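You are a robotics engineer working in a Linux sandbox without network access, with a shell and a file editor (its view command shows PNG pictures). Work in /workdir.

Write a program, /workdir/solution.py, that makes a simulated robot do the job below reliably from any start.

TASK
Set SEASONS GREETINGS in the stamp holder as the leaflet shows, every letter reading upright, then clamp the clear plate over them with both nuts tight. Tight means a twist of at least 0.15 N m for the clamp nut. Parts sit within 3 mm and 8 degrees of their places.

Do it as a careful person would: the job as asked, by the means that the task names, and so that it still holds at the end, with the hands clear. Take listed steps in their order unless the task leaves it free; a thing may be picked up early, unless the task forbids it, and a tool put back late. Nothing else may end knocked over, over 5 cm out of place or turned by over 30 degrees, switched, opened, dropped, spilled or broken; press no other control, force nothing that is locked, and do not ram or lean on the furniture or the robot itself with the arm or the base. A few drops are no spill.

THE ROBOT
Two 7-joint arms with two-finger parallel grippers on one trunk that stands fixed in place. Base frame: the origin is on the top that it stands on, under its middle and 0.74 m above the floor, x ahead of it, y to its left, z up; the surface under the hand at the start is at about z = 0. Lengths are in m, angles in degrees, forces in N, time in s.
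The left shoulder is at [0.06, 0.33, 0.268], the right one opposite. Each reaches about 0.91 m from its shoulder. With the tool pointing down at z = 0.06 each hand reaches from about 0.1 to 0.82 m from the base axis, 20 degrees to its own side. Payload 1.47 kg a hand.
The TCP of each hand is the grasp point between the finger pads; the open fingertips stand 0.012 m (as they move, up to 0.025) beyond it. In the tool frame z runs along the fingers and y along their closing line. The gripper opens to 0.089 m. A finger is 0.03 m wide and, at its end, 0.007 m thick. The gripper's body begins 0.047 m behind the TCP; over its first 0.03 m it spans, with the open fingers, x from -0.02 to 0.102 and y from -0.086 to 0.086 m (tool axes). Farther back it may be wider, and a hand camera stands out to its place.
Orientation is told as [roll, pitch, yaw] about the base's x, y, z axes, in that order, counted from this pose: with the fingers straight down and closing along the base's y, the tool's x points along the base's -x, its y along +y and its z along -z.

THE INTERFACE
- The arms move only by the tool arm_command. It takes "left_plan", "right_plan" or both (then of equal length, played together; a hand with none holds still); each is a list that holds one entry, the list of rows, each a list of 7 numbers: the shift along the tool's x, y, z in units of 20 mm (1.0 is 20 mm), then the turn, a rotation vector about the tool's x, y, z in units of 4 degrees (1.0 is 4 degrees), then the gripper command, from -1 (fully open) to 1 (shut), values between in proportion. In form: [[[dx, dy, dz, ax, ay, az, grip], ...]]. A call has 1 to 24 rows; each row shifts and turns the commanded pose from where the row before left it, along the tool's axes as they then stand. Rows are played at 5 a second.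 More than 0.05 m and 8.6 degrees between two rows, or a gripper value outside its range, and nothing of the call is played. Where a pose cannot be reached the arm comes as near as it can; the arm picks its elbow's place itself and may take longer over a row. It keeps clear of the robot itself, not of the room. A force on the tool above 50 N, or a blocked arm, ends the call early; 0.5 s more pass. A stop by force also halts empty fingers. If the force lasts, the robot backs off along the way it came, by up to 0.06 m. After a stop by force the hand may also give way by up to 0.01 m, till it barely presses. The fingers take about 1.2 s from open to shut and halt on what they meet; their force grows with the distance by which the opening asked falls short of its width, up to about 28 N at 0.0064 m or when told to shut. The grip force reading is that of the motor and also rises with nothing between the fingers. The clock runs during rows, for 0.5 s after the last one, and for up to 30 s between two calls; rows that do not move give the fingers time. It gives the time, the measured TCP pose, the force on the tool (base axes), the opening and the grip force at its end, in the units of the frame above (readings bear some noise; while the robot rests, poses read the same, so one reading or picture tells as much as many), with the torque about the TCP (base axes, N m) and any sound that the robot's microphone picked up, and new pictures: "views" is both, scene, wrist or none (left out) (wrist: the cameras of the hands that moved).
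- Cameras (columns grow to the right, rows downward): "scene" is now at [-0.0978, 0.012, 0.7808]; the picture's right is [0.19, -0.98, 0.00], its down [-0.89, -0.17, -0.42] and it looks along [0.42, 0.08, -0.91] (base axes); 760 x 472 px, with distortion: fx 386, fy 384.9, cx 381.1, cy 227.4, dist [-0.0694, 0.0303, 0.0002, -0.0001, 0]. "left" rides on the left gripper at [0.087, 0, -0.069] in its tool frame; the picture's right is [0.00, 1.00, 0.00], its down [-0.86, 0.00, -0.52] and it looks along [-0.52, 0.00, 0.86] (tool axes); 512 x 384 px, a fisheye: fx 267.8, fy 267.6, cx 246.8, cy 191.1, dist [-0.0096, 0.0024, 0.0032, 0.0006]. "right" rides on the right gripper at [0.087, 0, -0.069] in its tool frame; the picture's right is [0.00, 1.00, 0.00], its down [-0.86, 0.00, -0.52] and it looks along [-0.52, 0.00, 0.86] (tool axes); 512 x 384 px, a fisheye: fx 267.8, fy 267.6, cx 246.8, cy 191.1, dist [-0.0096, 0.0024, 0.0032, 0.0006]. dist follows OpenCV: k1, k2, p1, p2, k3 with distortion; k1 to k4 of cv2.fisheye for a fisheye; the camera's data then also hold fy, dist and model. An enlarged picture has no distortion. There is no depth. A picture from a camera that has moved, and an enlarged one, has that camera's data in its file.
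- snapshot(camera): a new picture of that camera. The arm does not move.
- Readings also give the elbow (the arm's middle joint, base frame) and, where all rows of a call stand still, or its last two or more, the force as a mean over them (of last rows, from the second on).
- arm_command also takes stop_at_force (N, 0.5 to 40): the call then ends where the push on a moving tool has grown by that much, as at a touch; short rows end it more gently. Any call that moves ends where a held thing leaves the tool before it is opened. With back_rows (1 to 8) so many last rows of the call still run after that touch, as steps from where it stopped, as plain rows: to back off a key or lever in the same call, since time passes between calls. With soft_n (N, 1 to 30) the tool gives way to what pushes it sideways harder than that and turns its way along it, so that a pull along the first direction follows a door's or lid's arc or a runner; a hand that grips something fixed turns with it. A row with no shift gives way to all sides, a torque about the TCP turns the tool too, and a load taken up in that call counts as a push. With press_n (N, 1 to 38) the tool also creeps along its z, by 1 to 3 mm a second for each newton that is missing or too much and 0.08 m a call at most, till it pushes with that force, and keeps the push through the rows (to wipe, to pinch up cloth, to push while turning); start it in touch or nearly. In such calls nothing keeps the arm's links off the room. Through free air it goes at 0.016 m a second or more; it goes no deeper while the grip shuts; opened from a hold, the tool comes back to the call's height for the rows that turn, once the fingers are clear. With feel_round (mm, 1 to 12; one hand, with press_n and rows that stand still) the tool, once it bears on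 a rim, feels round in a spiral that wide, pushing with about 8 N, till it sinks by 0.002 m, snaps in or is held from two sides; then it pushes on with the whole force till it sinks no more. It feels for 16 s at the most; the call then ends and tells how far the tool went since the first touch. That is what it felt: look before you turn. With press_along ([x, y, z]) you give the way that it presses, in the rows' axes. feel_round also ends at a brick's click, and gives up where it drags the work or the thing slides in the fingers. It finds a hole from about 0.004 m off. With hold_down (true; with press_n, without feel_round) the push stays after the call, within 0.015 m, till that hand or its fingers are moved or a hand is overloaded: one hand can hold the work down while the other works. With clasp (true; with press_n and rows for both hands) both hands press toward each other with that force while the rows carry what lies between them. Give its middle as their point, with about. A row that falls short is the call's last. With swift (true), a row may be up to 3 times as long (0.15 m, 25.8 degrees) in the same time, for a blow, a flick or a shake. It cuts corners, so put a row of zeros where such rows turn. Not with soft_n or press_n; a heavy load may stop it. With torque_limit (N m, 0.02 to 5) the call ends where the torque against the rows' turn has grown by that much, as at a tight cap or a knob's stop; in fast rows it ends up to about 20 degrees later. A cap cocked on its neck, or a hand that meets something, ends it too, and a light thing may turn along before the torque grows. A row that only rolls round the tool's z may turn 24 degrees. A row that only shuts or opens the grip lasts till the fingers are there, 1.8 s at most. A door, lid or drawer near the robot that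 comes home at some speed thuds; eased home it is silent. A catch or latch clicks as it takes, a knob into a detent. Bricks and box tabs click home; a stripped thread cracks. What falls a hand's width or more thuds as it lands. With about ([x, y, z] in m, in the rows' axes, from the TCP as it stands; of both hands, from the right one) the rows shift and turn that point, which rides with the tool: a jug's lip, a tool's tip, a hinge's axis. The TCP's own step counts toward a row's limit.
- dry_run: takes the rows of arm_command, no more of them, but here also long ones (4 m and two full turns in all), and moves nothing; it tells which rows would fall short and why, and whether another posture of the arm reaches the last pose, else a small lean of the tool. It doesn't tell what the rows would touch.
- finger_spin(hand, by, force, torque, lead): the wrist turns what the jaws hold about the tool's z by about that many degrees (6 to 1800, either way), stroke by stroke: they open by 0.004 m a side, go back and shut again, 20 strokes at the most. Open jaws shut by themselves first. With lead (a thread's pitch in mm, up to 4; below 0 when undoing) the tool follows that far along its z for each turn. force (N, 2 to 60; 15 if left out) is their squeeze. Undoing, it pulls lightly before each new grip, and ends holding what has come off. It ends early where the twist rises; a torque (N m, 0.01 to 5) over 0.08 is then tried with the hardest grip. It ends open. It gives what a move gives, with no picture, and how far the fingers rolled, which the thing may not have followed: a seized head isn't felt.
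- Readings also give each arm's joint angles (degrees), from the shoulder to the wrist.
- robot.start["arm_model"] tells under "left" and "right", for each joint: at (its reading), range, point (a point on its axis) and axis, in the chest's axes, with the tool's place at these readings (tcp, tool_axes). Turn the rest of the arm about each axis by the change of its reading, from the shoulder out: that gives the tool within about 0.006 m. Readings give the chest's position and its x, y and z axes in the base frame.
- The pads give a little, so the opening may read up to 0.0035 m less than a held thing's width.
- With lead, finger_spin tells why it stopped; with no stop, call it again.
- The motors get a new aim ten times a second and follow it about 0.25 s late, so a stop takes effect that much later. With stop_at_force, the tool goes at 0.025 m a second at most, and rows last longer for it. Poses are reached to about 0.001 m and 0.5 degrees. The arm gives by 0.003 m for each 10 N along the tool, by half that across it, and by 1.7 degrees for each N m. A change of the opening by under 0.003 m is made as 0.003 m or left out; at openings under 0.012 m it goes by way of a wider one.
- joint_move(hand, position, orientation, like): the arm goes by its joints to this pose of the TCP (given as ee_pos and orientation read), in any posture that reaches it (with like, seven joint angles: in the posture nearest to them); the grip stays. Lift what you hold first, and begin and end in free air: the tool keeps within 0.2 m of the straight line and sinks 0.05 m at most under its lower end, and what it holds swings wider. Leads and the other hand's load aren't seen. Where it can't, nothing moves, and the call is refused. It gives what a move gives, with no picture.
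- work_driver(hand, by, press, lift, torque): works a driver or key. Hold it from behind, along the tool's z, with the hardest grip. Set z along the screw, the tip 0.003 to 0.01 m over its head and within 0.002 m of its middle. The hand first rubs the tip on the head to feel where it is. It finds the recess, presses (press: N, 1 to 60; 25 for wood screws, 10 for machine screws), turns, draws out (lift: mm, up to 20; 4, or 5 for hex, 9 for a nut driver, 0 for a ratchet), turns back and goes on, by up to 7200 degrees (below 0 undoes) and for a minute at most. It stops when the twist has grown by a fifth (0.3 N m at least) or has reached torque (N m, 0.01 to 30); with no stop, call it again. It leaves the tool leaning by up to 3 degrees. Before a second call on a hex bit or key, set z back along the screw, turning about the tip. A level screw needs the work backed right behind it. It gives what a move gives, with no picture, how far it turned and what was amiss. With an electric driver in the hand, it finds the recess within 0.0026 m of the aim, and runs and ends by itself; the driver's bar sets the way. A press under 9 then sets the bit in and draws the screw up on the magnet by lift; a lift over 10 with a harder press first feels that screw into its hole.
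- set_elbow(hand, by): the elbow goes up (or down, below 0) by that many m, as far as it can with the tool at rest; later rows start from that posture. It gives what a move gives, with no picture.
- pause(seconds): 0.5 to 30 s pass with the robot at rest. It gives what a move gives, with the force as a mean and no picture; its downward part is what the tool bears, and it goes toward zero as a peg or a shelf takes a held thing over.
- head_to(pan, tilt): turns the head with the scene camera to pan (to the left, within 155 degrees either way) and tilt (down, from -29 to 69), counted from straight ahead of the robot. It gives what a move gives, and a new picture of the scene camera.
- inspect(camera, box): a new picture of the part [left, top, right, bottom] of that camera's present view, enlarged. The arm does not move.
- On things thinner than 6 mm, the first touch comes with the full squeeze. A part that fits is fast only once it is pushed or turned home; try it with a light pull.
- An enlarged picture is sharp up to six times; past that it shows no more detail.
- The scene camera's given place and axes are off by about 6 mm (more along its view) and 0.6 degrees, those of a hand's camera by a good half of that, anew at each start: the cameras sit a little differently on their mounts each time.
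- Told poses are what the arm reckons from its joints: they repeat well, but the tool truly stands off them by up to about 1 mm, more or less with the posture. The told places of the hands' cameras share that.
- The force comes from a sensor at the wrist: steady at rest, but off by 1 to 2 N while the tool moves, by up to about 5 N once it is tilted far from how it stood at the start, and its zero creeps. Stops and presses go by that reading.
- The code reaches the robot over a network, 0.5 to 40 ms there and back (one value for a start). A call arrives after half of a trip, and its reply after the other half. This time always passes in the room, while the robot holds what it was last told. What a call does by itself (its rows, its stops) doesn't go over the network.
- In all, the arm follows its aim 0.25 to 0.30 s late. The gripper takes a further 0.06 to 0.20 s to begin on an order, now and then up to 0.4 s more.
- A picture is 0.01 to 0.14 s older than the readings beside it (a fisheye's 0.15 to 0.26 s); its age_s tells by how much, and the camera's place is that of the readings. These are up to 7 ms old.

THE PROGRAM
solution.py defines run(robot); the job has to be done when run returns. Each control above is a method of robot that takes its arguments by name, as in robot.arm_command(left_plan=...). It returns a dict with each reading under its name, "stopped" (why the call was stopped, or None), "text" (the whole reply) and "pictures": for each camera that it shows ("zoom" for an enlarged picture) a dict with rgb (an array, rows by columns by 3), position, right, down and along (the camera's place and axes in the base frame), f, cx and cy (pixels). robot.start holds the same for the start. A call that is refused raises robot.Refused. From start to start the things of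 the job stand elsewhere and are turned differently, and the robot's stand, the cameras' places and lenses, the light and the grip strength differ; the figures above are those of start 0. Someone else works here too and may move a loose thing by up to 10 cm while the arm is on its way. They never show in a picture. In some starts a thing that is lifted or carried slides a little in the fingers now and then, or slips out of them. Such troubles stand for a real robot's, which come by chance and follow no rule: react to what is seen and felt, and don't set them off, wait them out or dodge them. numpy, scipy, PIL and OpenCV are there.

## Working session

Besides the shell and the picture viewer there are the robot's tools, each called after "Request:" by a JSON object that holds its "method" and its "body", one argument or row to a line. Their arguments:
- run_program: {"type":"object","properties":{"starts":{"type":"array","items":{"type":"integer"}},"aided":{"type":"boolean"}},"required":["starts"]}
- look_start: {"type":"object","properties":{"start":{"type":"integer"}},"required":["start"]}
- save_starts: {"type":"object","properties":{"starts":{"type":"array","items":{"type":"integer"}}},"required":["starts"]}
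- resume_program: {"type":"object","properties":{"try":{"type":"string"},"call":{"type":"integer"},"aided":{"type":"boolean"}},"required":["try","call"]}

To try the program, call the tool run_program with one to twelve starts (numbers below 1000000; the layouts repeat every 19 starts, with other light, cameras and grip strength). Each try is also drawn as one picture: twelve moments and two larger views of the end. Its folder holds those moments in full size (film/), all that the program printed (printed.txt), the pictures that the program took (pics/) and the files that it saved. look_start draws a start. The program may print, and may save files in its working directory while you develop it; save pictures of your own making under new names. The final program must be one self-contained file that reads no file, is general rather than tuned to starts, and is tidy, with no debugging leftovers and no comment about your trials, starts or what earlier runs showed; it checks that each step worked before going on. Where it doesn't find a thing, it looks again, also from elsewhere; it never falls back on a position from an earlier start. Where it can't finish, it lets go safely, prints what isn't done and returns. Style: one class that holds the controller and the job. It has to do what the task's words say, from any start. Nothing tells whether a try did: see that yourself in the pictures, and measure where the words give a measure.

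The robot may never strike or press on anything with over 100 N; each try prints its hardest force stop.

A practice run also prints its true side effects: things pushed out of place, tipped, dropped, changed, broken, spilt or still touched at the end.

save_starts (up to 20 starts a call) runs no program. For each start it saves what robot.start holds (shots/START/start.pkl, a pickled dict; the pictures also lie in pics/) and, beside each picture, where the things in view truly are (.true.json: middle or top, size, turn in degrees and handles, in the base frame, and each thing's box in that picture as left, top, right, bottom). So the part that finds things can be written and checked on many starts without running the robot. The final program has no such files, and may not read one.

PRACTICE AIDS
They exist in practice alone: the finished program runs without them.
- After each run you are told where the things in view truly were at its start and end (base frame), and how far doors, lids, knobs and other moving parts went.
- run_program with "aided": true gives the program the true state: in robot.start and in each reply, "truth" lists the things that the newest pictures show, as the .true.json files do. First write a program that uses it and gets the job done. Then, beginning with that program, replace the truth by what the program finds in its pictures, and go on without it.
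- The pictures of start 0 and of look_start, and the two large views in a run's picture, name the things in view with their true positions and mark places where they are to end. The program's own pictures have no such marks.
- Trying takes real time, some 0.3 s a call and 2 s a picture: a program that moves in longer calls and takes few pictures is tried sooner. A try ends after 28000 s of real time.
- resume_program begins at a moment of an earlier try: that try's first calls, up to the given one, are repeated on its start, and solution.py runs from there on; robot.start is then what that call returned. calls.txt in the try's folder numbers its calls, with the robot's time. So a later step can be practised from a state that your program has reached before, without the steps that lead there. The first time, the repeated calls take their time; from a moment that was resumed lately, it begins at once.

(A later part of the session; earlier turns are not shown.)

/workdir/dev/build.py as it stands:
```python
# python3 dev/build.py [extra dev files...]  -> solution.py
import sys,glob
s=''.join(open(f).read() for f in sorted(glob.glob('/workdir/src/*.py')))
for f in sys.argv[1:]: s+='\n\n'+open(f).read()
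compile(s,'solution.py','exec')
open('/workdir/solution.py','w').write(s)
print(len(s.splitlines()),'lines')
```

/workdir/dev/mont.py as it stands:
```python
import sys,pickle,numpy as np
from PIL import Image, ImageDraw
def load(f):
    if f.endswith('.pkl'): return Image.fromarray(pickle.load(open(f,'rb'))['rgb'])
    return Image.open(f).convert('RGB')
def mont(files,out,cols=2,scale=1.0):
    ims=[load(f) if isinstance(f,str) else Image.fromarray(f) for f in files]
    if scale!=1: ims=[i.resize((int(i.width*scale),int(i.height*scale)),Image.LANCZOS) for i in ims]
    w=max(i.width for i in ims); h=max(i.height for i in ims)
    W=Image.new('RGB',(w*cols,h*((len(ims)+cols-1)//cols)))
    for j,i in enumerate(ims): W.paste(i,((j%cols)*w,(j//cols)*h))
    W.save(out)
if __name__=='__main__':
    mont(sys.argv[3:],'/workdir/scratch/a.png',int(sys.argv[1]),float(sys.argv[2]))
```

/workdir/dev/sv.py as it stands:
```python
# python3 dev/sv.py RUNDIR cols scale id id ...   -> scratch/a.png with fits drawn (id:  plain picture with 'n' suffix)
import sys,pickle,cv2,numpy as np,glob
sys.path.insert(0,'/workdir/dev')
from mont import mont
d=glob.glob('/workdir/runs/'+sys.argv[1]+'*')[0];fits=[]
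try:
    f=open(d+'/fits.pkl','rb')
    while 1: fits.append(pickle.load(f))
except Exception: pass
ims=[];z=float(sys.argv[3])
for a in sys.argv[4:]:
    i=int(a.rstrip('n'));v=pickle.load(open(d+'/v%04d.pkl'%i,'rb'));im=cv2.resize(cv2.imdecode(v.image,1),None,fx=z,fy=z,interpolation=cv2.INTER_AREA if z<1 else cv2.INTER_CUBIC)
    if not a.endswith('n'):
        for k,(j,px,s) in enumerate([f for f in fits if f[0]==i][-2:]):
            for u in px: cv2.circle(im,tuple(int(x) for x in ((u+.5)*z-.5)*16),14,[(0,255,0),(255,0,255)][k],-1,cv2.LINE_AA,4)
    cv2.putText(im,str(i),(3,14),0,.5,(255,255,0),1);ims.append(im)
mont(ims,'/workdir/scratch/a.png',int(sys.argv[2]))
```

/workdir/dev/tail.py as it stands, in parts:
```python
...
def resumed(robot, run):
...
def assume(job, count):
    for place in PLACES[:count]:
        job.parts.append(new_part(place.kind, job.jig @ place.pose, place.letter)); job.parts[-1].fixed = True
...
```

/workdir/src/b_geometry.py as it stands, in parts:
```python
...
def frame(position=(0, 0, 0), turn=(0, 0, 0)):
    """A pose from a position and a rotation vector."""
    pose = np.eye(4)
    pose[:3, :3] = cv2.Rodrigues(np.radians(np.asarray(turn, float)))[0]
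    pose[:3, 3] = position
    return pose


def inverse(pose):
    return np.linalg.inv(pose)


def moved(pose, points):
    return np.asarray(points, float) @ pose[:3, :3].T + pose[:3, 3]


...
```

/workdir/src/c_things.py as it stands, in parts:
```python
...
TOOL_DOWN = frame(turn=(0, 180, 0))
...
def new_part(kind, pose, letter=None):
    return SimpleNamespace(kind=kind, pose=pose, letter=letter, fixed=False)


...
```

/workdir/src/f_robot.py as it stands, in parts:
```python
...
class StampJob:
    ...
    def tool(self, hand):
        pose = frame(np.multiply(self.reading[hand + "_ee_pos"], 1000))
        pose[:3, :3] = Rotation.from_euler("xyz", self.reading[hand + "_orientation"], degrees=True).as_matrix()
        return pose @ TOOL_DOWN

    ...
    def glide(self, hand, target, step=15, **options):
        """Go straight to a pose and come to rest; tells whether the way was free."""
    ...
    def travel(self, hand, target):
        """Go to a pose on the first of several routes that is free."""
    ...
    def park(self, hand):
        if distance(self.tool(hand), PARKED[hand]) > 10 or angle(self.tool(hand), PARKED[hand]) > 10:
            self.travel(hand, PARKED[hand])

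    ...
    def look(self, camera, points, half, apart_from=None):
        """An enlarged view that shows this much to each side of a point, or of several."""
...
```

```bash
cd /workdir; cat runs/021*/log.txt | cut -c1-420
```

```text
 418.4     4 c2   travel left [300. 380. 440.] [-11. -39.  -0. 115.  -0. 104. -11.]
 418.4    12 c11 survey plate(148,191,8) nut(132,-21,6) nut(119,-155,6)
 418.4    13 c11 plan plate ('left', None, [132.0, -21.0, 6.0], 'tilt 0/0', [-11.0, -0.0, 22.5], ('aside', [205.0, -24.0, 16.0], 0))
 429.0    20 c15   travel left [143. -21.  74.] [ 72.  -4.   5. 151.   1.  34.  76.]
 430.0    21 c16   glide left err [0.4 0.3 0.3] [-0.2  0.   0.1] z 73.8 F [-0.6, 0.6, 0.6] w 34.8 
 430.0    22 c17     locate v17 sup 0.85 [131.23 -22.67   5.81] [0.1 0.8 7.4]
 430.0    22 c17     fit v17 sup 0.84 [131.52 -22.67   6.08] [0.  0.  7.2]
 430.0    22 c17 measure nut None [131.52 -22.67   6.08] [0.  0.  7.2] tilt 0 
 430.0    23 c17 plan plate ('left', None, [132.0, -23.0, 6.0], 'tilt 8/8', [-0.0, 0.0, 22.5], ('aside', [205.0, -24.0, 16.0], 0))
 432.9    26 c18   glide left err [0.  0.4 0.2] [-0.2 -0.1 -0. ] z 50.4 F [-0.4, 0.4, 0.6] w 34.8 
 434.9    27 c19   glide left err [-0.   0.4 -0.4] [ 0.3 -0.1 -0.1] z 28.0 F [-0.5, 0.3, 0.4] w 34.8 
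 438.0    32 c21   glide left err [-0.2  0.1  0.3] [-0.  0. -0.] z 98.2 F [-0.5, 0.3, 0.2] w 24.3 
 439.0    33 c22   travel left [207. -23.  88.] [ 64.  -1.   1. 144.  12.  39.  70.]
 440.4    36 c23   glide left err [ 0.2  0.5 -0.1] [ 0.2  0.1 -0.1] z 57.8 F [-0.5, 0.2, 0.2] w 24.3 
 440.4    36 c24     fit v24 sup 0.77 [204.78 -23.62  36.39] [ 0.1  0.2 29.8]
 440.4    36 c24 held shift [-0.16 -0.28 -0.48] [-0.1 -0.2  0. ] goal [0. 0. 0.] 
 441.6    38 c25   glide left err [-0.5  0.4 -0.2] [ 0.1 -0.3 -0. ] z 41.2 F [-0.3, 0.4, 0.2] w 24.3 
 442.9    39 c26   stopped arm_command stopped in row 4 (left hand): the force on the tool changed  [[-0.3, 0.4, 1.0], [0.1, 0.2, 0.5]]
 442.9    39 c26   glide left err [-0.2  0.3  1.9] [ 0.1 -0.3 -0. ] z 37.8 F [-0.3, 0.4, 1.0] w 24.3 STOP
 445.5    42 c28   glide left err [-0.1  0.1  0.3] [ 0.  0. -0.] z 82.8 F [-0.5, 0.4, 0.4] w 34.3 
 445.5    43 c29     locate v29 sup 0.76 [204.6  -24.65  16.07] [ 0.3  0.3 37.3]
 445.5    43 c29     fit v29 sup 0.77 [204.67 -24.65  16.1 ] [ 0.   0.  37.2]
 445.5    43 c29 measure nut None [204.67 -24.65  16.1 ] [ 0.   0.  37.2] tilt 0 
 445.5    44 c29 plan plate ('left', None, [205.0, -25.0, 16.0], 'tilt 0/0', [-0.0, 0.0, 22.5], ('aside', [205.0, -24.0, 16.0], 0))
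 448.0    46 c30   travel left [205. -25.  84.] [ 64.  -2.   4. 146.   0.  36.  75.]
 449.0    47 c31   glide left err [ 0.  -0.4  0.1] [-0.   0.1 -0.3] z 83.7 F [-0.5, 0.5, 0.5] w 34.3 
 449.0    47 c32     locate v32 sup 0.80 [204.53 -24.15  15.56] [ 0.3  0.8 28. ]
 449.0    47 c32     fit v32 sup 0.79 [204.88 -24.14  16.  ] [-0.   0.  27.7]
 449.0    47 c32 measure nut None [204.88 -24.14  16.  ] [-0.   0.  27.7] tilt 0 
 449.0    49 c32 plan plate ('left', None, [205.0, -24.0, 16.0], 'tilt 0/0', [0.0, 0.0, 22.5], ('aside', [205.0, -24.0, 16.0], 0))
 451.4    50 c33   glide left err [0.  0.3 0. ] [ 0.1  0.1 -0. ] z 60.5 F [-0.5, 0.3, 0.2] w 34.3 
 453.4    52 c34   glide left err [-0.2  0.1 -0.1] [ 0.1  0.1 -0. ] z 38.4 F [-0.6, 0.4, 0.6] w 34.3 
 456.5    55 c36   glide left err [ 0.2  0.3 -0.5] [-0. -0. -0.] z 107.9 F [-0.4, 0.2, 0.4] w 24.3 
 457.4    56 c37   travel left [205. -24.  88.] [ 63.  -2.   4. 146.   1.  37.  82.]
 458.6    57 c38   glide left err [-0.1  1.   0.3] [-0.   0.1  0.1] z 58.7 F [-0.5, 0.4, 0.5] w 24.3 
 458.6    58 c39     fit v39 sup 0.82 [204.37 -23.61  36.87] [ 0.1  0.8 29.9]
 458.6    58 c39 held shift [-0.05  0.13 -0.58] [ 0.1 -0.7  0. ] goal [0. 0. 0.] 
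 459.8    59 c40   glide left err [-0.3  0.1 -0.4] [-0.  -0.1 -0.3] z 41.4 F [-0.4, 0.4, 0.3] w 24.3 
 461.1    61 c41   stopped arm_command stopped in row 4 (left hand): the force on the tool changed  [[-0.3, 0.2, 0.9], [0.1, 0.0, 0.6]]
 461.1    61 c41   glide left err [0.1 0.  1.9] [-0.1 -0.2  0.2] z 38.2 F [-0.3, 0.2, 0.9] w 24.3 STOP
 463.6    64 c43   glide left err [0.6 0.1 0.2] [ 0. -0. -0.] z 83.3 F [-0.3, 0.4, 0.2] w 34.3 
 463.6    65 c44     locate v44 sup 0.80 [204.74 -24.11  15.2 ] [ 0.6  1.  39.6]
 463.6    65 c44     fit v44 sup 0.85 [205.32 -24.03  15.98] [ 0.  -0.  39.7]
 463.6    65 c44 measure nut None [205.32 -24.03  15.98] [ 0.  -0.  39.7] tilt 0 
 463.6    67 c44 plan plate ('left', None, [205.0, -24.0, 16.0], 'tilt 0/0', [-0.0, 0.0, 22.5], ('aside', [205.0, -24.0, 16.0], 0))
 466.2    68 c45   glide left err [ 0.3  0.1 -0.4] [ 0.  -0.1  0.2] z 83.1 F [-0.6, 0.7, 0.3] w 34.3 
 466.2    69 c46     locate v46 sup 0.80 [204.54 -24.29  15.38] [-0.1  1.  30.8]
 466.2    69 c46     fit v46 sup 0.82 [205.03 -24.19  15.99] [ 0.   0.  30.5]
 466.2    69 c46 measure nut None [205.03 -24.19  15.99] [ 0.   0.  30.5] tilt 0 
 466.2    70 c46 plan plate ('left', None, [205.0, -24.0, 16.0], 'tilt 0/0', [0.0, 0.0, 22.5], ('aside', [205.0, -24.0, 16.0], 0))
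 469.0    72 c47   glide left err [-0.2  0.7 -0.6] [ 0.  -0.  -0.3] z 59.9 F [-0.4, 0.2, 0.2] w 34.3 
 471.0    73 c48   glide left err [-0.3  0.6 -0.9] [ 0.  -0.   0.2] z 37.6 F [-0.7, 0.5, 0.6] w 34.3 
 473.9    78 c50   glide left err [-0.3  0.1 -0.3] [ 0. -0.  0.] z 107.4 F [-0.5, 0.4, 0.2] w 24.3 
 474.8    78 c51   travel left [204. -24.  88.] [ 62.  -2.   6. 146.   0.  37.  83.]
 476.2    80 c52   glide left err [ 0.5  0.6 -0.4] [0.  0.  0.2] z 57.2 F [-0.4, 0.4, 0.5] w 24.3 
 476.2    81 c53     fit v53 sup 0.76 [205.26 -23.37  35.57] [-0.2  0.4 30. ]
 476.2    81 c53 held shift [ 0.18 -0.52  0.02] [-0.2 -0.3 -0. ] goal [0. 0. 0.] 
 477.4    82 c54   glide left err [-0.3  0.3  0.1] [-0.2  0.3 -0.3] z 41.7 F [-0.7, 0.5, 0.2] w 24.3 
 478.7    84 c55   stopped arm_command stopped in row 4 (left hand): the force on the tool changed  [[-0.6, 0.3, 0.8], [-0.1, -0.1, 0.4]]
 478.7    84 c55   glide left err [-0.  -0.1  1.8] [ 0.2 -0.2  0.2] z 37.9 F [-0.6, 0.3, 0.8] w 24.3 STOP
 481.5    86 c57   glide left err [-0.8 -0.2  0.1] [ 0.  0. -0.] z 83.0 F [-0.7, 0.3, 0.3] w 34.3 
 481.5    87 c58     locate v58 sup 0.79 [204.63 -24.59  16.17] [ 0.1  0.1 29.7]
 481.5    87 c58     fit v58 sup 0.79 [204.57 -24.6   16.05] [ 0.   0.  29.6]
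 481.5    87 c58 measure nut None [204.57 -24.6   16.05] [ 0.   0.  29.6] tilt 0 
 481.5    88 c58 plan plate ('left', None, [205.0, -25.0, 16.0], 'tilt 0/0', [0.0, 0.0, 22.5], ('aside', [205.0, -24.0, 16.0], 0))
 483.9    90 c59   glide left err [-0.2 -0.1  0.3] [0.1 0.  0.1] z 83.9 F [-0.8, 0.6, 0.4] w 34.3 
 483.9    90 c60     locate v60 sup 0.79 [204.17 -24.32  15.08] [-0.3  1.8 22. ]
 483.9    90 c60     fit v60 sup 0.79 [204.82 -24.14  15.91] [ 0.  0. 22.]
 483.9    90 c60 measure nut None [204.82 -24.14  15.91] [ 0.  0. 22.] tilt 0 
 483.9    92 c60 plan plate ('left', None, [205.0, -24.0, 16.0], 'tilt 0/0', [-0.0, 0.0, 22.5], ('aside', [205.0, -24.0, 16.0], 0))
 486.7    94 c61   glide left err [-0.2  0.1 -0.4] [ 0.2  0.1 -0.2] z 60.0 F [-0.8, 0.3, 0.3] w 34.3 
 488.7    96 c62   glide left err [-0.1  0.  -0.2] [-0.4  0.1  0.3] z 38.2 F [-0.4, 0.5, 0.3] w 34.3 
 491.6    99 c64   glide left err [-0.6  0.1  0. ] [-0. -0.  0.] z 108.2 F [-0.5, 0.3, 0.3] w 24.3 
 492.6   100 c65   travel left [205. -24.  88.] [ 59.  -3.   8. 146.   1.  36.  97.]
 493.7   101 c66   glide left err [-0.4  0.3 -0.3] [0.1 0.1 0.2] z 58.0 F [-0.3, 0.1, 0.2] w 24.3 
 493.7   101 c67     fit v67 sup 0.74 [204.46 -24.38  35.97] [ 0.1  0.4 30.1]
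 493.7   101 c67 held shift [ 0.05  0.3  -0.26] [ 0.1 -0.4  0. ] goal [0. 0. 0.] 
 494.9   103 c68   glide left err [-0.1 -0.3 -0.4] [-0.1 -0.1  0.2] z 41.6 F [-0.8, 0.6, 0.4] w 24.3 
 496.3   104 c69   stopped arm_command stopped in row 4 (left hand): the force on the tool changed  [[-0.6, 0.2, 0.8], [0.0, 0.1, 0.5]]
 496.3   104 c69   glide left err [-0.  -0.1  2. ] [-0.1 -0.1 -0.3] z 38.5 F [-0.6, 0.2, 0.8] w 24.3 STOP
 498.8   106 c71   glide left err [ 0.  -0.2  0.4] [-0.  0. -0.] z 83.8 F [-0.4, 0.7, 0.3] w 34.3 
 498.8   107 c72     locate v72 sup 0.81 [204.79 -25.01  15.95] [-0.7  1.3 21.2]
 498.8   107 c72     fit v72 sup 0.83 [204.92 -24.94  16.03] [-0.   0.  21.2]
 498.8   107 c72 measure nut None [204.92 -24.94  16.03] [-0.   0.  21.2] tilt 0 
 498.8   108 c72 plan plate ('left', None, [205.0, -25.0, 16.0], 'tilt 0/0', [-0.0, 0.0, 22.5], ('aside', [205.0, -24.0, 16.0], 0))
 501.5   110 c73   glide left err [ 0.4 -0.2 -0.2] [0.1 0.  0. ] z 83.3 F [-0.6, 0.2, 0.2] w 34.3 
 501.5   110 c74     locate v74 sup 0.82 [204.45 -24.73  15.03] [-0.   1.8 21.5]
 501.5   110 c74     fit v74 sup 0.83 [205.23 -24.49  16.02] [-0.   0.  21.5]
 501.5   110 c74 measure nut None [205.23 -24.49  16.02] [-0.   0.  21.5] tilt 0 
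 501.5   111 c74 plan plate ('left', None, [205.0, -24.0, 16.0], 'tilt 0/0', [-0.0, 0.0, 22.5], ('aside', [205.0, -24.0, 16.0], 0))
 503.9   113 c75   glide left err [ 0.1 -0.4 -0.4] [ 0.1  0.  -0.3] z 60.1 F [-0.6, 0.4, 0.5] w 34.3 
 505.9   114 c76   glide left err [-0.1 -0.  -0. ] [0.1 0.  0.2] z 38.5 F [-0.7, 0.3, 0.4] w 34.3 
 509.0   118 c78   glide left err [-0.2  0.4  0.4] [-0.1 -0.2 -0. ] z 108.9 F [-0.4, 0.4, 0.4] w 24.3 
 510.0   119 c79   travel left [205. -24.  88.] [ 57.  -2.  10. 146.   1.  37.  97.]
 511.4   121 c80   glide left err [-0.7  0.2  0. ] [-0.1 -0.   0. ] z 58.5 F [-0.5, 0.4, 0.3] w 24.3 
 511.4   122 c81     fit v81 sup 0.78 [204.06 -24.5   36.41] [-0.1  0.1 29.9]
 511.4   122 c81 held shift [-0.17  0.22 -0.39] [ 0.  -0.1  0. ] goal [0. 0. 0.] 
 512.6   123 c82   glide left err [-0.5 -0.1 -0.1] [-0.1  0.1  0. ] z 42.0 F [-0.5, 0.5, 0.5] w 24.3 
 513.9   125 c83   stopped arm_command stopped in row 4 (left hand): the force on the tool changed  [[-0.3, 0.6, 0.9], [0.0, -0.2, 0.2]]
 513.9   125 c83   glide left err [-0.   0.   1.9] [ 0.3 -0.   0. ] z 38.5 F [-0.3, 0.6, 0.9] w 24.3 STOP
 516.4   127 c85   glide left err [-0.1 -0.5 -0.1] [-0.1 -0.1 -0. ] z 83.3 F [-0.5, 0.3, 0.3] w 34.3 
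 516.4   128 c86     locate v86 sup 0.83 [204.85 -24.22  16.2 ] [-0.7 -0.2 22.4]
 516.4   128 c86     fit v86 sup 0.85 [204.71 -24.25  16.01] [-0.  -0.  22.1]
 516.4   128 c86 measure nut None [204.71 -24.25  16.01] [-0.  -0.  22.1] tilt 0 
 516.4   129 c86 plan plate ('left', None, [205.0, -24.0, 16.0], 'tilt 0/0', [-0.0, 0.0, 22.5], ('aside', [205.0, -24.0, 16.0], 0))
 518.7   130 c87   glide left err [ 0.2  0.  -0.1] [-0.1 -0.1 -0. ] z 83.4 F [-0.5, 0.2, 0.5] w 34.3 
 518.7   131 c88     locate v88 sup 0.83 [204.66 -24.33  15.71] [-0.5  0.6 12.9]
 518.7   131 c88     fit v88 sup 0.85 [204.91 -24.21  16.01] [-0.   0.  12.7]
 518.7   131 c88 measure nut None [204.91 -24.21  16.01] [-0.   0.  12.7] tilt 0 
 518.7   132 c88 plan plate ('left', None, [205.0, -24.0, 16.0], 'tilt 0/0', [0.0, 0.0, 22.5], ('aside', [205.0, -24.0, 16.0], 0))
 521.3   134 c89   glide left err [-0.2  0.  -0.3] [ 0.   0.4 -0.2] z 60.2 F [-0.5, 0.3, 0.7] w 34.3 
 523.3   135 c90   glide left err [-0.4 -0.3 -0.1] [ 0.1 -0.   0.3] z 38.4 F [-0.7, 0.5, 0.5] w 34.3 
 526.5   139 c92   glide left err [ 0.  -0.1  0.5] [-0. -0. -0.] z 108.8 F [-0.5, 0.5, 0.2] w 24.3 
 527.5   140 c93   travel left [204. -25.  88.] [ 56.  -2.  12. 146.   1.  37.  83.]
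 528.6   141 c94   glide left err [ 0.4 -0.2  0.1] [-0.1  0.2 -0.2] z 58.5 F [-0.5, 0.6, 0.5] w 24.3 
 528.6   142 c95     fit v95 sup 0.78 [205.   -24.98  36.62] [-0.2  0.2 -0.3]
 528.6   142 c95 held shift [-0.24  0.23 -0.51] [-0.1 -0.1 -0. ] goal [0. 0. 0.] 
 529.9   143 c96   glide left err [-0.  -0.4 -0.2] [-0.2 -0.3 -0.3] z 41.7 F [-0.5, 0.5, 0.4] w 24.3 
 531.2   145 c97   stopped arm_command stopped in row 4 (left hand): the force on the tool changed  [[-0.7, 0.1, 0.7], [-0.1, 0.0, 0.4]]
 531.2   145 c97   glide left err [ 0.1 -0.6  1.8] [0.2 0.1 0.2] z 38.2 F [-0.7, 0.1, 0.7] w 24.3 STOP
 533.8   147 c99   glide left err [-0.1 -0.1  0. ] [-0. -0. -0.] z 83.2 F [-0.3, 0.4, 0.2] w 34.3 
 533.8   147 c100     locate v100 sup 0.78 [204.49 -24.92  15.35] [-0.2  1.  -7.9]
 533.8   147 c100     fit v100 sup 0.78 [204.89 -24.82  15.91] [ 0.   0.  -7.8]
 533.8   147 c100 measure nut None [204.89 -24.82  15.91] [ 0.   0.  -7.8] tilt 0 
 533.8   149 c100 plan plate ('left', None, [205.0, -25.0, 16.0], 'tilt 0/0', [0.0, -0.0, 22.5], ('aside', [205.0, -24.0, 16.0], 0))
 536.4   151 c101   glide left err [-0.1  0.5 -0.2] [-0.1  0.1  0.2] z 83.2 F [-0.6, 0.7, 0.5] w 34.3 
 536.4   151 c102     locate v102 sup 0.84 [204.68 -25.27  16.02] [ -0.2   0.5 -16. ]
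 536.4   151 c102     fit v102 sup 0.84 [204.75 -25.23  16.06] [ -0.    0.  -16.1]
 536.4   151 c102 measure nut None [204.75 -25.23  16.06] [ -0.    0.  -16.1] tilt 0 
 536.4   153 c102 plan plate ('left', None, [205.0, -25.0, 16.0], 'tilt 0/0', [-0.0, 0.0, 22.5], ('aside', [205.0, -24.0, 16.0], 0))
 539.0   154 c103   glide left err [0.1 0.7 0. ] [-0.   0.1 -0.4] z 60.6 F [-0.7, 0.0, 0.7] w 34.3 
 541.0   156 c104   glide left err [ 0.2  0.4 -0.1] [-0.   0.1  0.1] z 38.5 F [-0.7, 0.4, 0.6] w 34.3 
 544.1   161 c106   glide left err [-0.3  0.2  0.2] [ 0.3 -0.2  0. ] z 108.7 F [-0.6, 0.3, 0.3] w 24.8 
 545.2   162 c107   travel left [205. -24.  88.] [ 55.  -3.  13. 146.   1.  37.  82.]
 546.5   163 c108   glide left err [-0.6 -0.3 -0. ] [ 0.  -0.1 -0.1] z 58.4 F [-0.6, 0.4, 0.6] w 24.8 
 546.5   164 c109     fit v109 sup 0.80 [204.3  -24.65  36.05] [ -0.1   0.3 -30.2]
 546.5   164 c109 held shift [ 0.17  0.02 -0.08] [ 0.1 -0.4  0. ] goal [0. 0. 0.] 
 547.8   166 c110   glide left err [-0.5 -0.1 -0.5] [-0.   0.3  0.4] z 41.9 F [-0.4, 0.2, 0.4] w 24.8 
 549.1   167 c111   stopped arm_command stopped in row 4 (left hand): the force on the tool changed  [[-0.4, 0.4, 1.0], [0.1, -0.2, 0.5]]
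 549.1   167 c111   glide left err [-0.3 -0.5  1.7] [ 0.  -0.2 -0.2] z 38.6 F [-0.4, 0.4, 1.0] w 24.8 STOP
 551.6   170 c113   glide left err [0.2 0.2 0.2] [-0.1 -0.  -0. ] z 83.7 F [-0.3, 0.2, 0.3] w 34.8 
 551.6   170 c114     locate v114 sup 0.80 [204.56 -25.06  15.57] [ -0.8   1.4 -30.9]
 551.6   170 c114     fit v114 sup 0.79 [204.96 -24.95  16.03] [ -0.    0.  -30.7]
 551.6   170 c114 measure nut None [204.96 -24.95  16.03] [ -0.    0.  -30.7] tilt 0 
 551.6   172 c114 plan plate ('left', None, [205.0, -25.0, 16.0], 'tilt 0/0', [-0.0, 0.0, 22.5], ('aside', [205.0, -24.0, 16.0], 0))
 553.9   173 c115   glide left err [ 0.1 -0.2 -0.3] [ 0.  -0.   0.1] z 83.2 F [-0.4, 0.4, 0.3] w 34.8 
 553.9   174 c116     locate v116 sup 0.81 [204.63 -24.88  15.52] [ -0.2   0.6 -39.5]
 553.9   174 c116     fit v116 sup 0.83 [205.   -24.83  16.  ] [ -0.   -0.  -39.6]
 553.9   174 c116 measure nut None [205.   -24.83  16.  ] [ -0.   -0.  -39.6] tilt 0 
 553.9   175 c116 plan plate ('left', None, [205.0, -25.0, 16.0], 'tilt 0/0', [-0.0, 0.0, 22.5], ('aside', [205.0, -24.0, 16.0], 0))
 556.3   176 c117   glide left err [0.2 0.3 0.1] [0.  0.  0.1] z 60.6 F [-0.5, 0.4, 0.3] w 34.8 
 558.2   177 c118   glide left err [-0.1  0.4 -0.6] [0.  0.  0.1] z 37.9 F [-0.5, 0.2, 0.3] w 34.8 
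 561.4   181 c120   glide left err [ 0.1  0.1 -0.2] [-0.  0. -0.] z 107.7 F [-0.5, 0.2, 0.2] w 24.0 
 562.4   182 c121   travel left [205. -24.  88.] [ 53.  -2.  15. 146.   1.  37.  82.]
 563.6   183 c122   glide left err [ 0.3 -0.  -0.3] [ 0.  -0.  -0.1] z 57.6 F [-0.5, 0.2, 0.5] w 24.0 
 563.6   184 c123     fit v123 sup 0.79 [204.84 -24.3   36.03] [ -0.2  -0.  -30.2]
 563.6   184 c123 held shift [-0.16 -0.22 -0.33] [-0.2 -0.1 -0. ] goal [0. 0. 0.] 
 564.8   185 c124   glide left err [-0.1  0.1  0.2] [-0.2  0.  -0.1] z 41.8 F [-0.5, 0.5, 0.6] w 24.0 
 566.2   188 c125   stopped arm_command stopped in row 4 (left hand): the force on the tool changed  [[-0.6, 0.4, 0.9], [0.1, 0.0, 0.2]]
 566.2   188 c125   glide left err [-0.1  0.2  1.8] [-0.2  0.  -0.1] z 37.9 F [-0.6, 0.4, 0.9] w 24.0 STOP
 568.8   190 c127   glide left err [0.1 0.  0.5] [ 0.  0. -0.] z 83.3 F [-0.5, 0.4, 0.2] w 34.3 
 568.8   191 c128     locate v128 sup 0.77 [204.66 -24.71  16.14] [ -1.5   1.7 -21.4]
 568.8   191 c128     fit v128 sup 0.80 [204.62 -24.72  16.02] [ -0.    0.  -21.4]
 568.8   191 c128 measure nut None [204.62 -24.72  16.02] [ -0.    0.  -21.4] tilt 0 
 568.8   193 c128 plan plate ('left', None, [205.0, -25.0, 16.0], 'tilt 0/0', [-0.0, 0.0, 22.5], ('aside', [205.0, -24.0, 16.0], 0))
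 571.5   194 c129   glide left err [-0.  -0.3  0.2] [ 0. -0. -0.] z 83.7 F [-0.6, 0.3, 0.6] w 34.3 
 571.5   195 c130     locate v130 sup 0.85 [204.64 -24.47  15.61] [ -0.5   0.2 -28.3]
 571.5   195 c130     fit v130 sup 0.86 [204.88 -24.36  15.96] [ -0.   -0.  -28.2]
 571.5   195 c130 measure nut None [204.88 -24.36  15.96] [ -0.   -0.  -28.2] tilt 0 
 571.5   197 c130 plan plate ('left', None, [205.0, -24.0, 16.0], 'tilt 0/0', [-0.0, 0.0, 22.5], ('aside', [205.0, -24.0, 16.0], 0))
 574.0   198 c131   glide left err [-0.1  0.3  0.4] [0.1 0.  0.1] z 60.9 F [-0.7, 0.1, 0.5] w 34.3 
 575.9   199 c132   glide left err [0.2 0.2 0.2] [0.  0.  0.1] z 38.7 F [-0.6, 0.2, 0.5] w 34.3 
 579.1   204 c134   glide left err [ 0.3 -0.2  0. ] [-0.  0. -0.] z 108.7 F [-0.5, 0.0, 0.1] w 24.3 
 580.2   205 c135   travel left [205. -24.  89.] [ 66.  -2.   2. 146.   0.  37.  83.]
 581.4   206 c136   glide left err [-0.1 -0.2 -0.1] [ 0.1  0.  -0.2] z 58.6 F [-0.5, 0.1, 0.5] w 24.3 
 581.4   207 c137     fit v137 sup 0.81 [204.48 -24.73  36.33] [ -0.    0.2 -30.4]
 581.4   207 c137 held shift [-0.17  0.16 -0.47] [-0.  -0.2 -0. ] goal [0. 0. 0.] 
 582.5   209 c138   glide left err [-0.1  0.1  0.1] [-0.1  0.2 -0.2] z 42.4 F [-0.5, 0.1, 0.2] w 24.3 
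 583.9   211 c139   stopped arm_command stopped in row 4 (left hand): the force on the tool changed  [[-0.4, 0.4, 0.9], [0.0, 0.0, 0.2]]
 583.9   211 c139   glide left err [-0.3  0.1  2.1] [ 0.1 -0.3  0.3] z 38.9 F [-0.4, 0.4, 0.9] w 24.3 STOP
 586.7   213 c141   glide left err [ 0.3 -0.1 -0.3] [-0.1 -0.  -0. ] z 83.5 F [-0.7, 0.3, 0.2] w 34.3 
 586.7   214 c142     locate v142 sup 0.81 [204.53 -24.69  15.41] [ -0.3   0.8 -31.5]
 586.7   214 c142     fit v142 sup 0.80 [204.92 -24.57  15.93] [  0.    0.  -31.7]
 586.7   214 c142 measure nut None [204.92 -24.57  15.93] [  0.    0.  -31.7] tilt 0 
 586.7   215 c142 plan plate ('left', None, [205.0, -25.0, 16.0], 'tilt 0/0', [-0.0, 0.0, 22.5], ('aside', [205.0, -24.0, 16.0], 0))
 589.2   217 c143   glide left err [-0.  -0.3  0.2] [ 0.1  0.  -0.3] z 83.6 F [-0.5, -0.2, 0.1] w 34.3 
 589.2   218 c144     locate v144 sup 0.80 [203.79 -24.61  15.14] [ -0.4   1.8 -39.4]
 589.2   218 c144     fit v144 sup 0.77 [204.5  -24.51  16.  ] [ -0.    0.  -39.5]
 589.2   218 c144 measure nut None [204.5  -24.51  16.  ] [ -0.    0.  -39.5] tilt 0 
 589.2   219 c144 plan plate ('left', None, [205.0, -25.0, 16.0], 'tilt 0/0', [-0.0, 0.0, 22.5], ('aside', [205.0, -24.0, 16.0], 0))
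 591.6   221 c145   glide left err [-0.5  0.1 -0.6] [0.2 0.  0.4] z 59.9 F [-0.6, 0.2, 0.5] w 34.3 
 593.5   222 c146   glide left err [-0.5 -0.1 -0.4] [-0.4  0.1 -0. ] z 38.1 F [-0.6, 0.2, 0.6] w 34.3 
 596.5   226 c148   glide left err [-0.2 -0.1 -0.6] [ 0.  -0.   0.1] z 107.6 F [-0.4, 0.2, 0.3] w 24.8 
 597.4   227 c149   travel left [204. -25.  88.] [ 63.  -2.   5. 146.   1.  36.  82.]
 598.6   228 c150   glide left err [-0.2  0.2 -0.5] [-0.3  0.1  0.4] z 57.6 F [-0.5, 0.0, 0.4] w 24.8 
 598.6   229 c151     fit v151 sup 0.80 [204.56 -24.77  35.73] [ -0.5   0.3 -29.8]
 598.6   229 c151 held shift [ 0.03  0.42 -0.23] [ 0.  -0.3 -0. ] goal [0. 0. 0.] 
 599.8   230 c152   glide left err [-0.1 -0.   0.2] [ 0.1 -0.2 -0.1] z 42.1 F [-0.5, 0.1, 0.5] w 24.8 
 601.1   231 c153   stopped arm_command stopped in row 4 (left hand): the force on the tool changed  [[-0.5, -0.1, 0.9], [-0.1, 0.0, 0.4]]
 601.1   231 c153   glide left err [-0.1 -0.3  1.5] [ 0.1 -0.2 -0.1] z 37.9 F [-0.5, -0.1, 0.9] w 24.8 STOP
 603.9   234 c155   glide left err [-0.2 -0.2  0.8] [0. 0. 0.] z 83.7 F [-0.8, 0.2, 0.4] w 34.8 
 603.9   235 c156     locate v156 sup 0.78 [204.62 -24.62  15.81] [ -2.    1.  -37.9]
 603.9   235 c156     fit v156 sup 0.87 [204.83 -24.48  16.02] [ -0.    0.  -37.7]
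 603.9   235 c156 measure nut None [204.83 -24.48  16.02] [ -0.    0.  -37.7] tilt 0 
 603.9   236 c156 plan plate ('left', None, [205.0, -24.0, 16.0], 'tilt 0/0', [-0.0, 0.0, 22.5], ('aside', [205.0, -24.0, 16.0], 0))
 606.4   238 c157   glide left err [ 0.1 -0.   0.9] [-0.1  0.1 -0.1] z 84.4 F [-0.4, 0.1, 0.4] w 34.8 
 606.4   238 c158     locate v158 sup 0.83 [204.81 -24.74  15.46] [ -0.8   1.1 -29.5]
 606.4   238 c158     fit v158 sup 0.83 [205.21 -24.59  15.99] [ -0.    0.  -29.5]
 606.4   238 c158 measure nut None [205.21 -24.59  15.99] [ -0.    0.  -29.5] tilt 0 
 606.4   240 c158 plan plate ('left', None, [205.0, -25.0, 16.0], 'tilt 0/0', [-0.0, 0.0, 22.5], ('aside', [205.0, -24.0, 16.0], 0))
 609.1   241 c159   glide left err [-0.4  0.6  0.5] [0.2 0.1 0.2] z 61.0 F [-0.7, 0.2, 0.4] w 34.8 
 611.0   243 c160   glide left err [-0.2  0.6  0.2] [0.2 0.1 0.2] z 38.7 F [-0.3, 0.1, 0.4] w 34.8 
 614.0   246 c162   glide left err [0.1 0.  0.6] [ 0. -0. -0.] z 109.3 F [-0.6, -0.1, 0.2] w 24.8 
 614.9   247 c163   travel left [205. -24.  89.] [ 61.  -3.   7. 146.   1.  37.  83.]
 616.1   248 c164   glide left err [-0.1  0.5 -0.4] [0.  0.  0.1] z 58.3 F [-0.5, -0.3, 0.3] w 24.8 
 616.1   249 c165     fit v165 sup 0.81 [204.39 -23.57  36.07] [ -0.1   0.6 -30. ]
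 616.1   249 c165 held shift [-0.   -0.32 -0.48] [ 0.2 -0.6  0. ] goal [0. 0. 0.] 
 617.3   250 c166   glide left err [-0.2  0.1 -0.2] [-0.   0.1 -0.4] z 42.0 F [-0.5, -0.2, 0.2] w 24.8 
 618.6   252 c167   stopped arm_command stopped in row 4 (left hand): the force on the tool changed  [[-0.6, 0.1, 0.9], [-0.1, 0.2, 0.1]]
 618.6   252 c167   glide left err [ 0.  -0.6  2. ] [-0.   0.1  0.1] z 38.7 F [-0.6, 0.1, 0.9] w 24.8 STOP
 621.2   254 c169   glide left err [0.5 0.5 0.2] [-0. -0.  0.] z 83.8 F [-0.6, 0.1, 0.4] w 34.8 
 621.2   255 c170     locate v170 sup 0.81 [204.37 -24.93  15.64] [ -1.3   1.4 -28.5]
 621.2   255 c170     fit v170 sup 0.80 [204.78 -24.77  16.1 ] [ -0.    0.  -28.6]
 621.2   255 c170 measure nut None [204.78 -24.77  16.1 ] [ -0.    0.  -28.6] tilt 0 
 621.2   256 c170 plan plate ('left', None, [205.0, -25.0, 16.0], 'tilt 0/0', [-0.0, 0.0, 22.5], ('aside', [205.0, -24.0, 16.0], 0))
 623.3   257 c171   glide left err [ 0.1  0.5 -0. ] [ 0.1  0.1 -0.2] z 83.6 F [-0.4, 0.1, 0.2] w 34.8 
 623.3   258 c172     locate v172 sup 0.81 [204.73 -24.84  15.89] [ -1.    1.4 -19.8]
 623.3   258 c172     fit v172 sup 0.82 [204.9  -24.78  16.03] [ -0.    0.  -19.6]
 623.3   258 c172 measure nut None [204.9  -24.78  16.03] [ -0.    0.  -19.6] tilt 0 
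 623.3   259 c172 plan plate ('left', None, [205.0, -25.0, 16.0], 'tilt 0/0', [0.0, -0.0, 22.5], ('aside', [205.0, -24.0, 16.0], 0))
 625.9   260 c173   glide left err [0.1 0.2 0.1] [0.1 0.1 0.1] z 60.6 F [-0.7, 0.0, 0.4] w 34.8 
 627.8   262 c174   glide left err [-0.1  0.5 -0. ] [-0.3 -0.4  0.2] z 38.5 F [-0.4, -0.2, 0.1] w 34.8 
 630.8   265 c176   glide left err [0.1 0.1 0. ] [0. 0. 0.] z 108.5 F [-0.4, -0.1, 0.2] w 24.8 
 631.7   266 c177   travel left [205. -24.  88.] [ 60.  -3.   8. 146.   0.  36.  67.]
 632.9   267 c178   glide left err [-0.2 -0.1 -0.3] [ 0.1  0.  -0. ] z 58.2 F [-0.5, 0.0, 0.2] w 24.8 
 632.9   268 c179     fit v179 sup 0.83 [204.4  -24.38  36.2 ] [  0.    0.1 -30.2]
 632.9   268 c179 held shift [-0.15 -0.08 -0.47] [-0.  -0.1  0. ] goal [0. 0. 0.] 
 634.1   269 c180   glide left err [-0.3 -0.3  0.2] [ 0.1  0.1 -0.1] z 42.2 F [-0.7, 0.2, 0.2] w 24.8 
 635.4   271 c181   stopped arm_command stopped in row 4 (left hand): the force on the tool changed  [[-0.6, 0.4, 1.0], [0.1, 0.1, 0.2]]
 635.4   271 c181   glide left err [-0.1 -0.2  1.7] [ 0.2  0.1 -0.1] z 38.2 F [-0.6, 0.4, 1.0] w 24.8 STOP
 638.0   273 c183   glide left err [-0.4  0.3  0.1] [-0.1 -0.  -0. ] z 83.2 F [-0.5, -0.1, 0.2] w 34.8 
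 638.0   274 c184     locate v184 sup 0.78 [203.68 -24.5   15.01] [ -1.2   3.2 -38.6]
 638.0   274 c184     fit v184 sup 0.79 [204.47 -24.52  15.92] [ -0.    0.  -38.7]
 638.0   274 c184 measure nut None [204.47 -24.52  15.92] [ -0.    0.  -38.7] tilt 0 
 638.0   275 c184 plan plate ('left', None, [204.0, -25.0, 16.0], 'tilt 0/0', [0.0, -0.0, 22.5], ('aside', [205.0, -24.0, 16.0], 0))
 640.3   276 c185   glide left err [ 0.  -0.4  0.8] [-0.1 -0.1 -0. ] z 84.2 F [-0.5, -0.2, 0.3] w 34.8 
 640.3   277 c186     locate v186 sup 0.81 [203.63 -24.23  15.04] [  0.1   1.7 -38.2]
 640.3   277 c186     fit v186 sup 0.78 [204.4  -24.39  16.  ] [ -0.    0.  -38.4]
 640.3   277 c186 measure nut None [204.4  -24.39  16.  ] [ -0.    0.  -38.4] tilt 0 
 640.3   278 c186 plan plate ('left', None, [204.0, -24.0, 16.0], 'tilt 0/0', [0.0, -0.0, 22.5], ('aside', [205.0, -24.0, 16.0], 0))
 642.8   280 c187   glide left err [-0.8  0.4  0.1] [ 0.1 -0.  -0.2] z 60.6 F [-0.6, -0.1, 0.6] w 34.8 
 644.8   281 c188   glide left err [-0.9  0.1 -0. ] [ 0.1 -0.   0.3] z 38.5 F [-0.7, -0.1, 0.5] w 34.8 
 648.0   284 c190   glide left err [-0.2  0.2  0.1] [-0.  0. -0.] z 108.7 F [-0.7, -0.2, 0.1] w 24.8 
 648.9   285 c191   travel left [204. -24.  89.] [ 58.  -2.  10. 146.   1.  37.  67.]
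 650.1   286 c192   glide left err [ 0.1  0.3 -0.4] [0.1 0.1 0.2] z 58.1 F [-0.6, -0.2, 0.5] w 24.8 
 650.1   287 c193     fit v193 sup 0.78 [204.94 -24.29  35.65] [  0.1   0.3 -29.9]
 650.1   287 c193 held shift [ 0.12  0.29 -0.05] [ 0.1 -0.1 -0. ] goal [0. 0. 0.] 
 651.3   288 c194   glide left err [-0.1 -0.1 -0. ] [-0.4 -0.3  0.2] z 42.4 F [-0.5, -0.3, 0.5] w 24.8 
 652.7   290 c195   stopped arm_command stopped in row 4 (left hand): the force on the tool changed  [[-0.6, -0.2, 1.0], [0.1, 0.1, 0.1]]
 652.7   290 c195   glide left err [ 0.2 -0.3  1.8] [ 0.1 -0.3  0.1] z 38.7 F [-0.6, -0.2, 1.0] w 24.8 STOP
 655.0   291 c197   glide left err [ 0.1 -0.1  0.2] [-0.   0.   0.1] z 83.7 F [-0.3, -0.2, 0.4] w 34.8 
 655.0   292 c198     locate v198 sup 0.76 [204.54 -24.27  15.74] [ -0.2   2.9 -30.2]
 655.0   292 c198     fit v198 sup 0.79 [204.76 -24.3   15.98] [  0.    0.  -30.3]
 655.0   292 c198 measure nut None [204.76 -24.3   15.98] [  0.    0.  -30.3] tilt 0 
 655.0   293 c198 plan plate ('left', None, [205.0, -24.0, 16.0], 'tilt 0/0', [0.0, -0.0, 22.5], ('aside', [205.0, -24.0, 16.0], 0))
 657.5   295 c199   glide left err [-0.1  0.  -0.1] [0.1 0.1 0.2] z 83.4 F [-0.3, 0.0, 0.5] w 34.8 
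 657.5   295 c200     locate v200 sup 0.74 [203.98 -24.45  14.95] [  0.    3.8 -21.7]
 657.5   295 c200     fit v200 sup 0.80 [204.91 -24.51  16.01] [ -0.    0.  -21.7]
 657.5   295 c200 measure nut None [204.91 -24.51  16.01] [ -0.    0.  -21.7] tilt 0 
 657.5   297 c200 plan plate ('left', None, [205.0, -25.0, 16.0], 'tilt 0/0', [0.0, -0.0, 22.5], ('aside', [205.0, -24.0, 16.0], 0))
 660.2   299 c201   glide left err [-0.1 -0.4  0.2] [ 0.2  0.1 -0.2] z 60.7 F [-0.7, -0.4, 0.4] w 34.8 
 662.2   300 c202   glide left err [-0.1 -0.1 -0.1] [-0.4 -0.4 -0.2] z 38.4 F [-0.5, -0.1, 0.6] w 34.8 
 665.3   303 c204   glide left err [-0.1 -0.1  0.1] [-0. -0. -0.] z 108.4 F [-0.9, -0.1, 0.3] w 24.8 
 666.3   304 c205   travel left [205. -24.  88.] [ 57.  -3.  11. 146.   1.  36.  67.]
 667.5   305 c206   glide left err [ 0.2  0.5 -0.1] [0.1 0.  0.1] z 58.3 F [-0.8, 0.1, 0.4] w 24.8 
 667.5   306 c207     fit v207 sup 0.82 [204.83 -24.34  36.23] [  0.    0.3 -30.1]
 667.5   306 c207 held shift [-0.07  0.45 -0.32] [-0.  -0.3  0. ] goal [0. 0. 0.] 
 668.7   307 c208   glide left err [ 0.  -0.4  0.1] [-0.4 -0.2 -0.1] z 42.2 F [-0.7, -0.3, 0.2] w 24.8 
 670.0   309 c209   stopped arm_command stopped in row 4 (left hand): the force on the tool changed  [[-0.8, 0.1, 1.0], [0.1, -0.1, 0.1]]
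 670.0   309 c209   glide left err [-0.1 -0.1  1.6] [ 0.2  0.  -0. ] z 38.2 F [-0.8, 0.1, 1.0] w 24.8 STOP
 672.6   311 c211   glide left err [0.2 0.2 0.2] [ 0. -0. -0.] z 83.3 F [-0.7, -0.2, 0.3] w 34.8 
 672.6   312 c212     locate v212 sup 0.79 [204.69 -24.25  15.74] [  0.3   2.4 -21.8]
 672.6   312 c212     fit v212 sup 0.78 [205.03 -24.32  16.05] [ -0.    0.  -21.9]
 672.6   312 c212 measure nut None [205.03 -24.32  16.05] [ -0.    0.  -21.9] tilt 0 
 672.6   314 c212 plan plate ('left', None, [205.0, -24.0, 16.0], 'tilt 0/0', [0.0, -0.0, 22.5], ('aside', [205.0, -24.0, 16.0], 0))
 675.2   315 c213   glide left err [-0.3 -0.2  0.3] [-0.2 -0.1  0.1] z 83.8 F [-0.4, -0.3, 0.3] w 34.8 
 675.2   316 c214     locate v214 sup 0.79 [204.31 -24.45  14.79] [ -0.8   2.1 -13.6]
 675.2   316 c214     fit v214 sup 0.77 [205.2  -24.35  15.94] [  0.    0.  -13.6]
 675.2   316 c214 measure nut None [205.2  -24.35  15.94] [  0.    0.  -13.6] tilt 0 
 675.2   318 c214 plan plate ('left', None, [205.0, -24.0, 16.0], 'tilt 0/0', [0.0, -0.0, 22.5], ('aside', [205.0, -24.0, 16.0], 0))
 678.0   319 c215   glide left err [0.3 0.5 0.1] [ 0.1 -0.1 -0.3] z 60.5 F [-0.7, -0.3, 0.4] w 34.8 
 680.0   321 c216   glide left err [-0.1  0.2 -0.3] [ 0.1 -0.1  0.2] z 38.1 F [-0.4, -0.2, 0.5] w 34.8 
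 682.9   324 c218   glide left err [-0.5 -0.1 -0.3] [0.1 0.  0. ] z 107.8 F [-0.6, 0.0, 0.2] w 24.8 
 684.0   325 c219   travel left [205. -24.  88.] [ 54.  -3.  14. 146.   1.  37.  97.]
 685.4   327 c220   glide left err [ 0.  -0.1 -0.3] [ 0.  0. -0.] z 57.9 F [-0.3, -0.2, 0.4] w 24.8 
 685.4   327 c221     fit v221 sup 0.74 [204.54 -24.71  36.45] [ 0.   0.3 -0.1]
 685.4   327 c221 held shift [-0.28  0.07 -0.71] [ 0.1 -0.2  0. ] goal [0. 0. 0.] 
 686.6   329 c222   glide left err [-0.1  0.5 -0.5] [ 0.   0.3 -0. ] z 41.0 F [-0.5, -0.2, 0.4] w 24.8 
 687.9   330 c223   stopped arm_command stopped in row 4 (left hand): the force on the tool changed  [[-0.5, -0.3, 0.7], [0.1, -0.1, 0.1]]
 687.9   330 c223   glide left err [-0.2  0.1  1.9] [-0.1 -0.2 -0. ] z 37.9 F [-0.5, -0.3, 0.7] w 24.8 STOP
 690.4   332 c225   glide left err [ 0.6 -0.2  0.1] [-0.  0.  0.] z 82.9 F [-0.7, -0.2, 0.3] w 34.8 
 690.4   333 c226     locate v226 sup 0.82 [204.6  -24.21  15.31] [-0.5  1.   0. ]
 690.4   333 c226     fit v226 sup 0.84 [205.09 -23.95  15.98] [-0.  0.  0.]
 690.4   333 c226 measure nut None [205.09 -23.95  15.98] [-0.  0.  0.] tilt 0 
 690.4   333 c226 MISHAP in fill no plate came into its place
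```

```bash
cd /workdir; grep -E " (438.0|436.[0-9]) " runs/021*/calls.txt; cat > dev/x6.py <<'E'
def run(robot):
    job = resumed(robot, '013'); assume(job, 16)
    self = job; hand = 'left'; job.openings[hand] = 0
    nut = moved(job.tool(hand), (0, 0, 22.5))
    job.held = SimpleNamespace(hand=hand, part=new_part('nut', frame(nut)), width=24.5); job.held.grip = inverse(job.held.part.pose) @ job.tool(hand)
    self.look(hand, nut, 25)
    for lean in (50, 75):
        # tool leaning towards -y so that the nut's underside faces the right hand
        t = frame((300, 0, 250)) @ frame(turn=(-lean, 0, 0)) @ frame(turn=(0, 0, 180)) @ TOOL_DOWN
        try: job.travel(hand, t); job.glide(hand, t)
        except Mishap as e: print(e); continue
        nut = moved(job.tool(hand), (0, 0, 22.5))
        self.look('scene', nut, 30)
        cam = frame(nut) @ frame(turn=(0, 0, 90)) @ frame(turn=(0, 0, 0)) @ TOOL_DOWN @ frame((-87 - 75, 0, 69 - 50))
        for c in (cam, frame(nut) @ frame(turn=(0, 0, -90)) @ TOOL_DOWN @ frame((-87 + 120, 0, 69 - 150)), frame(nut) @ frame(turn=(45, 0, 0)) @ frame(turn=(0, 0, 180)) @ TOOL_DOWN @ frame((0, 0, -110)), frame(nut) @ frame(turn=(75, 0, 0)) @ frame(turn=(0, 0, 180)) @ TOOL_DOWN @ frame((0, 0, -110))):
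            if c is cam: continue
            try: job.travel('right', c); job.glide('right', c); job.look('right', nut, 25)
            except Mishap as e: print(e)
        job.park('right')
E
python3 dev/build.py dev/tail.py dev/x6.py
```

```text
322 436.3 s arm_command
323 438.0 s arm_command
1527 lines
```

Request:
{"method": "resume_program", "body": {
  "try": "021_start0",
  "call": 323
}}

```text
start 0: the program ran to its end; ended at 499 s after 52 calls; force stops 0; side effects: gs nut is still touched; picture: runs/022_start0/film.png
truly, at the start (base frame, m): peg letter s middle [0.399, 0.128, 0.028], turned -3.0 degrees; peg letter e middle [0.293, 0.307, 0.028], turned 160.0 degrees; peg letter a middle [0.233, -0.286, 0.028], turned 174.0 degrees; peg letter s middle [0.405, 0.187, 0.032], turned -90.0 degrees; peg letter o middle [0.306, -0.309, 0.028], turned 4.0 degrees; peg letter n middle [0.442, -0.265, 0.028], turned 29.0 degrees; peg letter s middle [0.445, -0.21, 0.028], turned -90.0 degrees; peg letter g middle [0.231, 0.303, 0.028], turned -90.0 degrees; peg letter r middle [0.423, -0.043, 0.028], turned 175.0 degrees; peg letter e middle [0.374, -0.301, 0.028], turned -45.0 degrees; peg letter e middle [0.371, 0.329, 0.028], turned -65.0 degrees; peg letter t middle [0.405, 0.235, 0.032], turned -180.0 degrees; peg letter i middle [0.259, -0.03, 0.028], turned -91.0 degrees; peg letter n middle [0.441, 0.272, 0.028], turned 37.0 degrees; peg letter g middle [0.254, -0.151, 0.028], turned -65.0 degrees; peg letter s middle [0.28, -0.101, 0.028], turned -173.0 degrees
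truly, at the end (base frame, m): peg letter s middle [0.361, 0.01, 0.031], turned -90.0 degrees; peg letter e middle [0.361, 0.05, 0.031], turned -90.0 degrees; peg letter a middle [0.361, 0.03, 0.031], turned -90.0 degrees; peg letter s middle [0.319, -0.071, 0.031], turned -91.0 degrees; peg letter o middle [0.361, -0.01, 0.031], turned 90.0 degrees; peg letter n middle [0.361, -0.03, 0.031], turned 90.0 degrees; peg letter s middle [0.36, 0.07, 0.031], turned -90.0 degrees; peg letter g middle [0.319, -0.051, 0.031], turned -90.0 degrees; peg letter r middle [0.319, 0.07, 0.031], turned -90.0 degrees; peg letter e middle [0.319, 0.029, 0.031], turned -90.0 degrees; peg letter e middle [0.319, 0.049, 0.031], turned -90.0 degrees; peg letter t middle [0.319, 0.01, 0.031], turned -90.0 degrees; peg letter i middle [0.319, -0.01, 0.031], turned -90.0 degrees; peg letter n middle [0.319, -0.031, 0.031], turned -90.0 degrees; peg letter g middle [0.319, 0.09, 0.031], turned -90.0 degrees; peg letter s middle [0.361, -0.05, 0.031], turned -90.0 degrees
the right hand has no free way
the right hand has no free way
```

```bash
cd /workdir; python3 dev/sv.py 022 4 0.8 $(ls runs/022*/v*.pkl | sed 's/.*v0*//;s/.pkl/n/' | head -15)
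```

```text
(no output)
```

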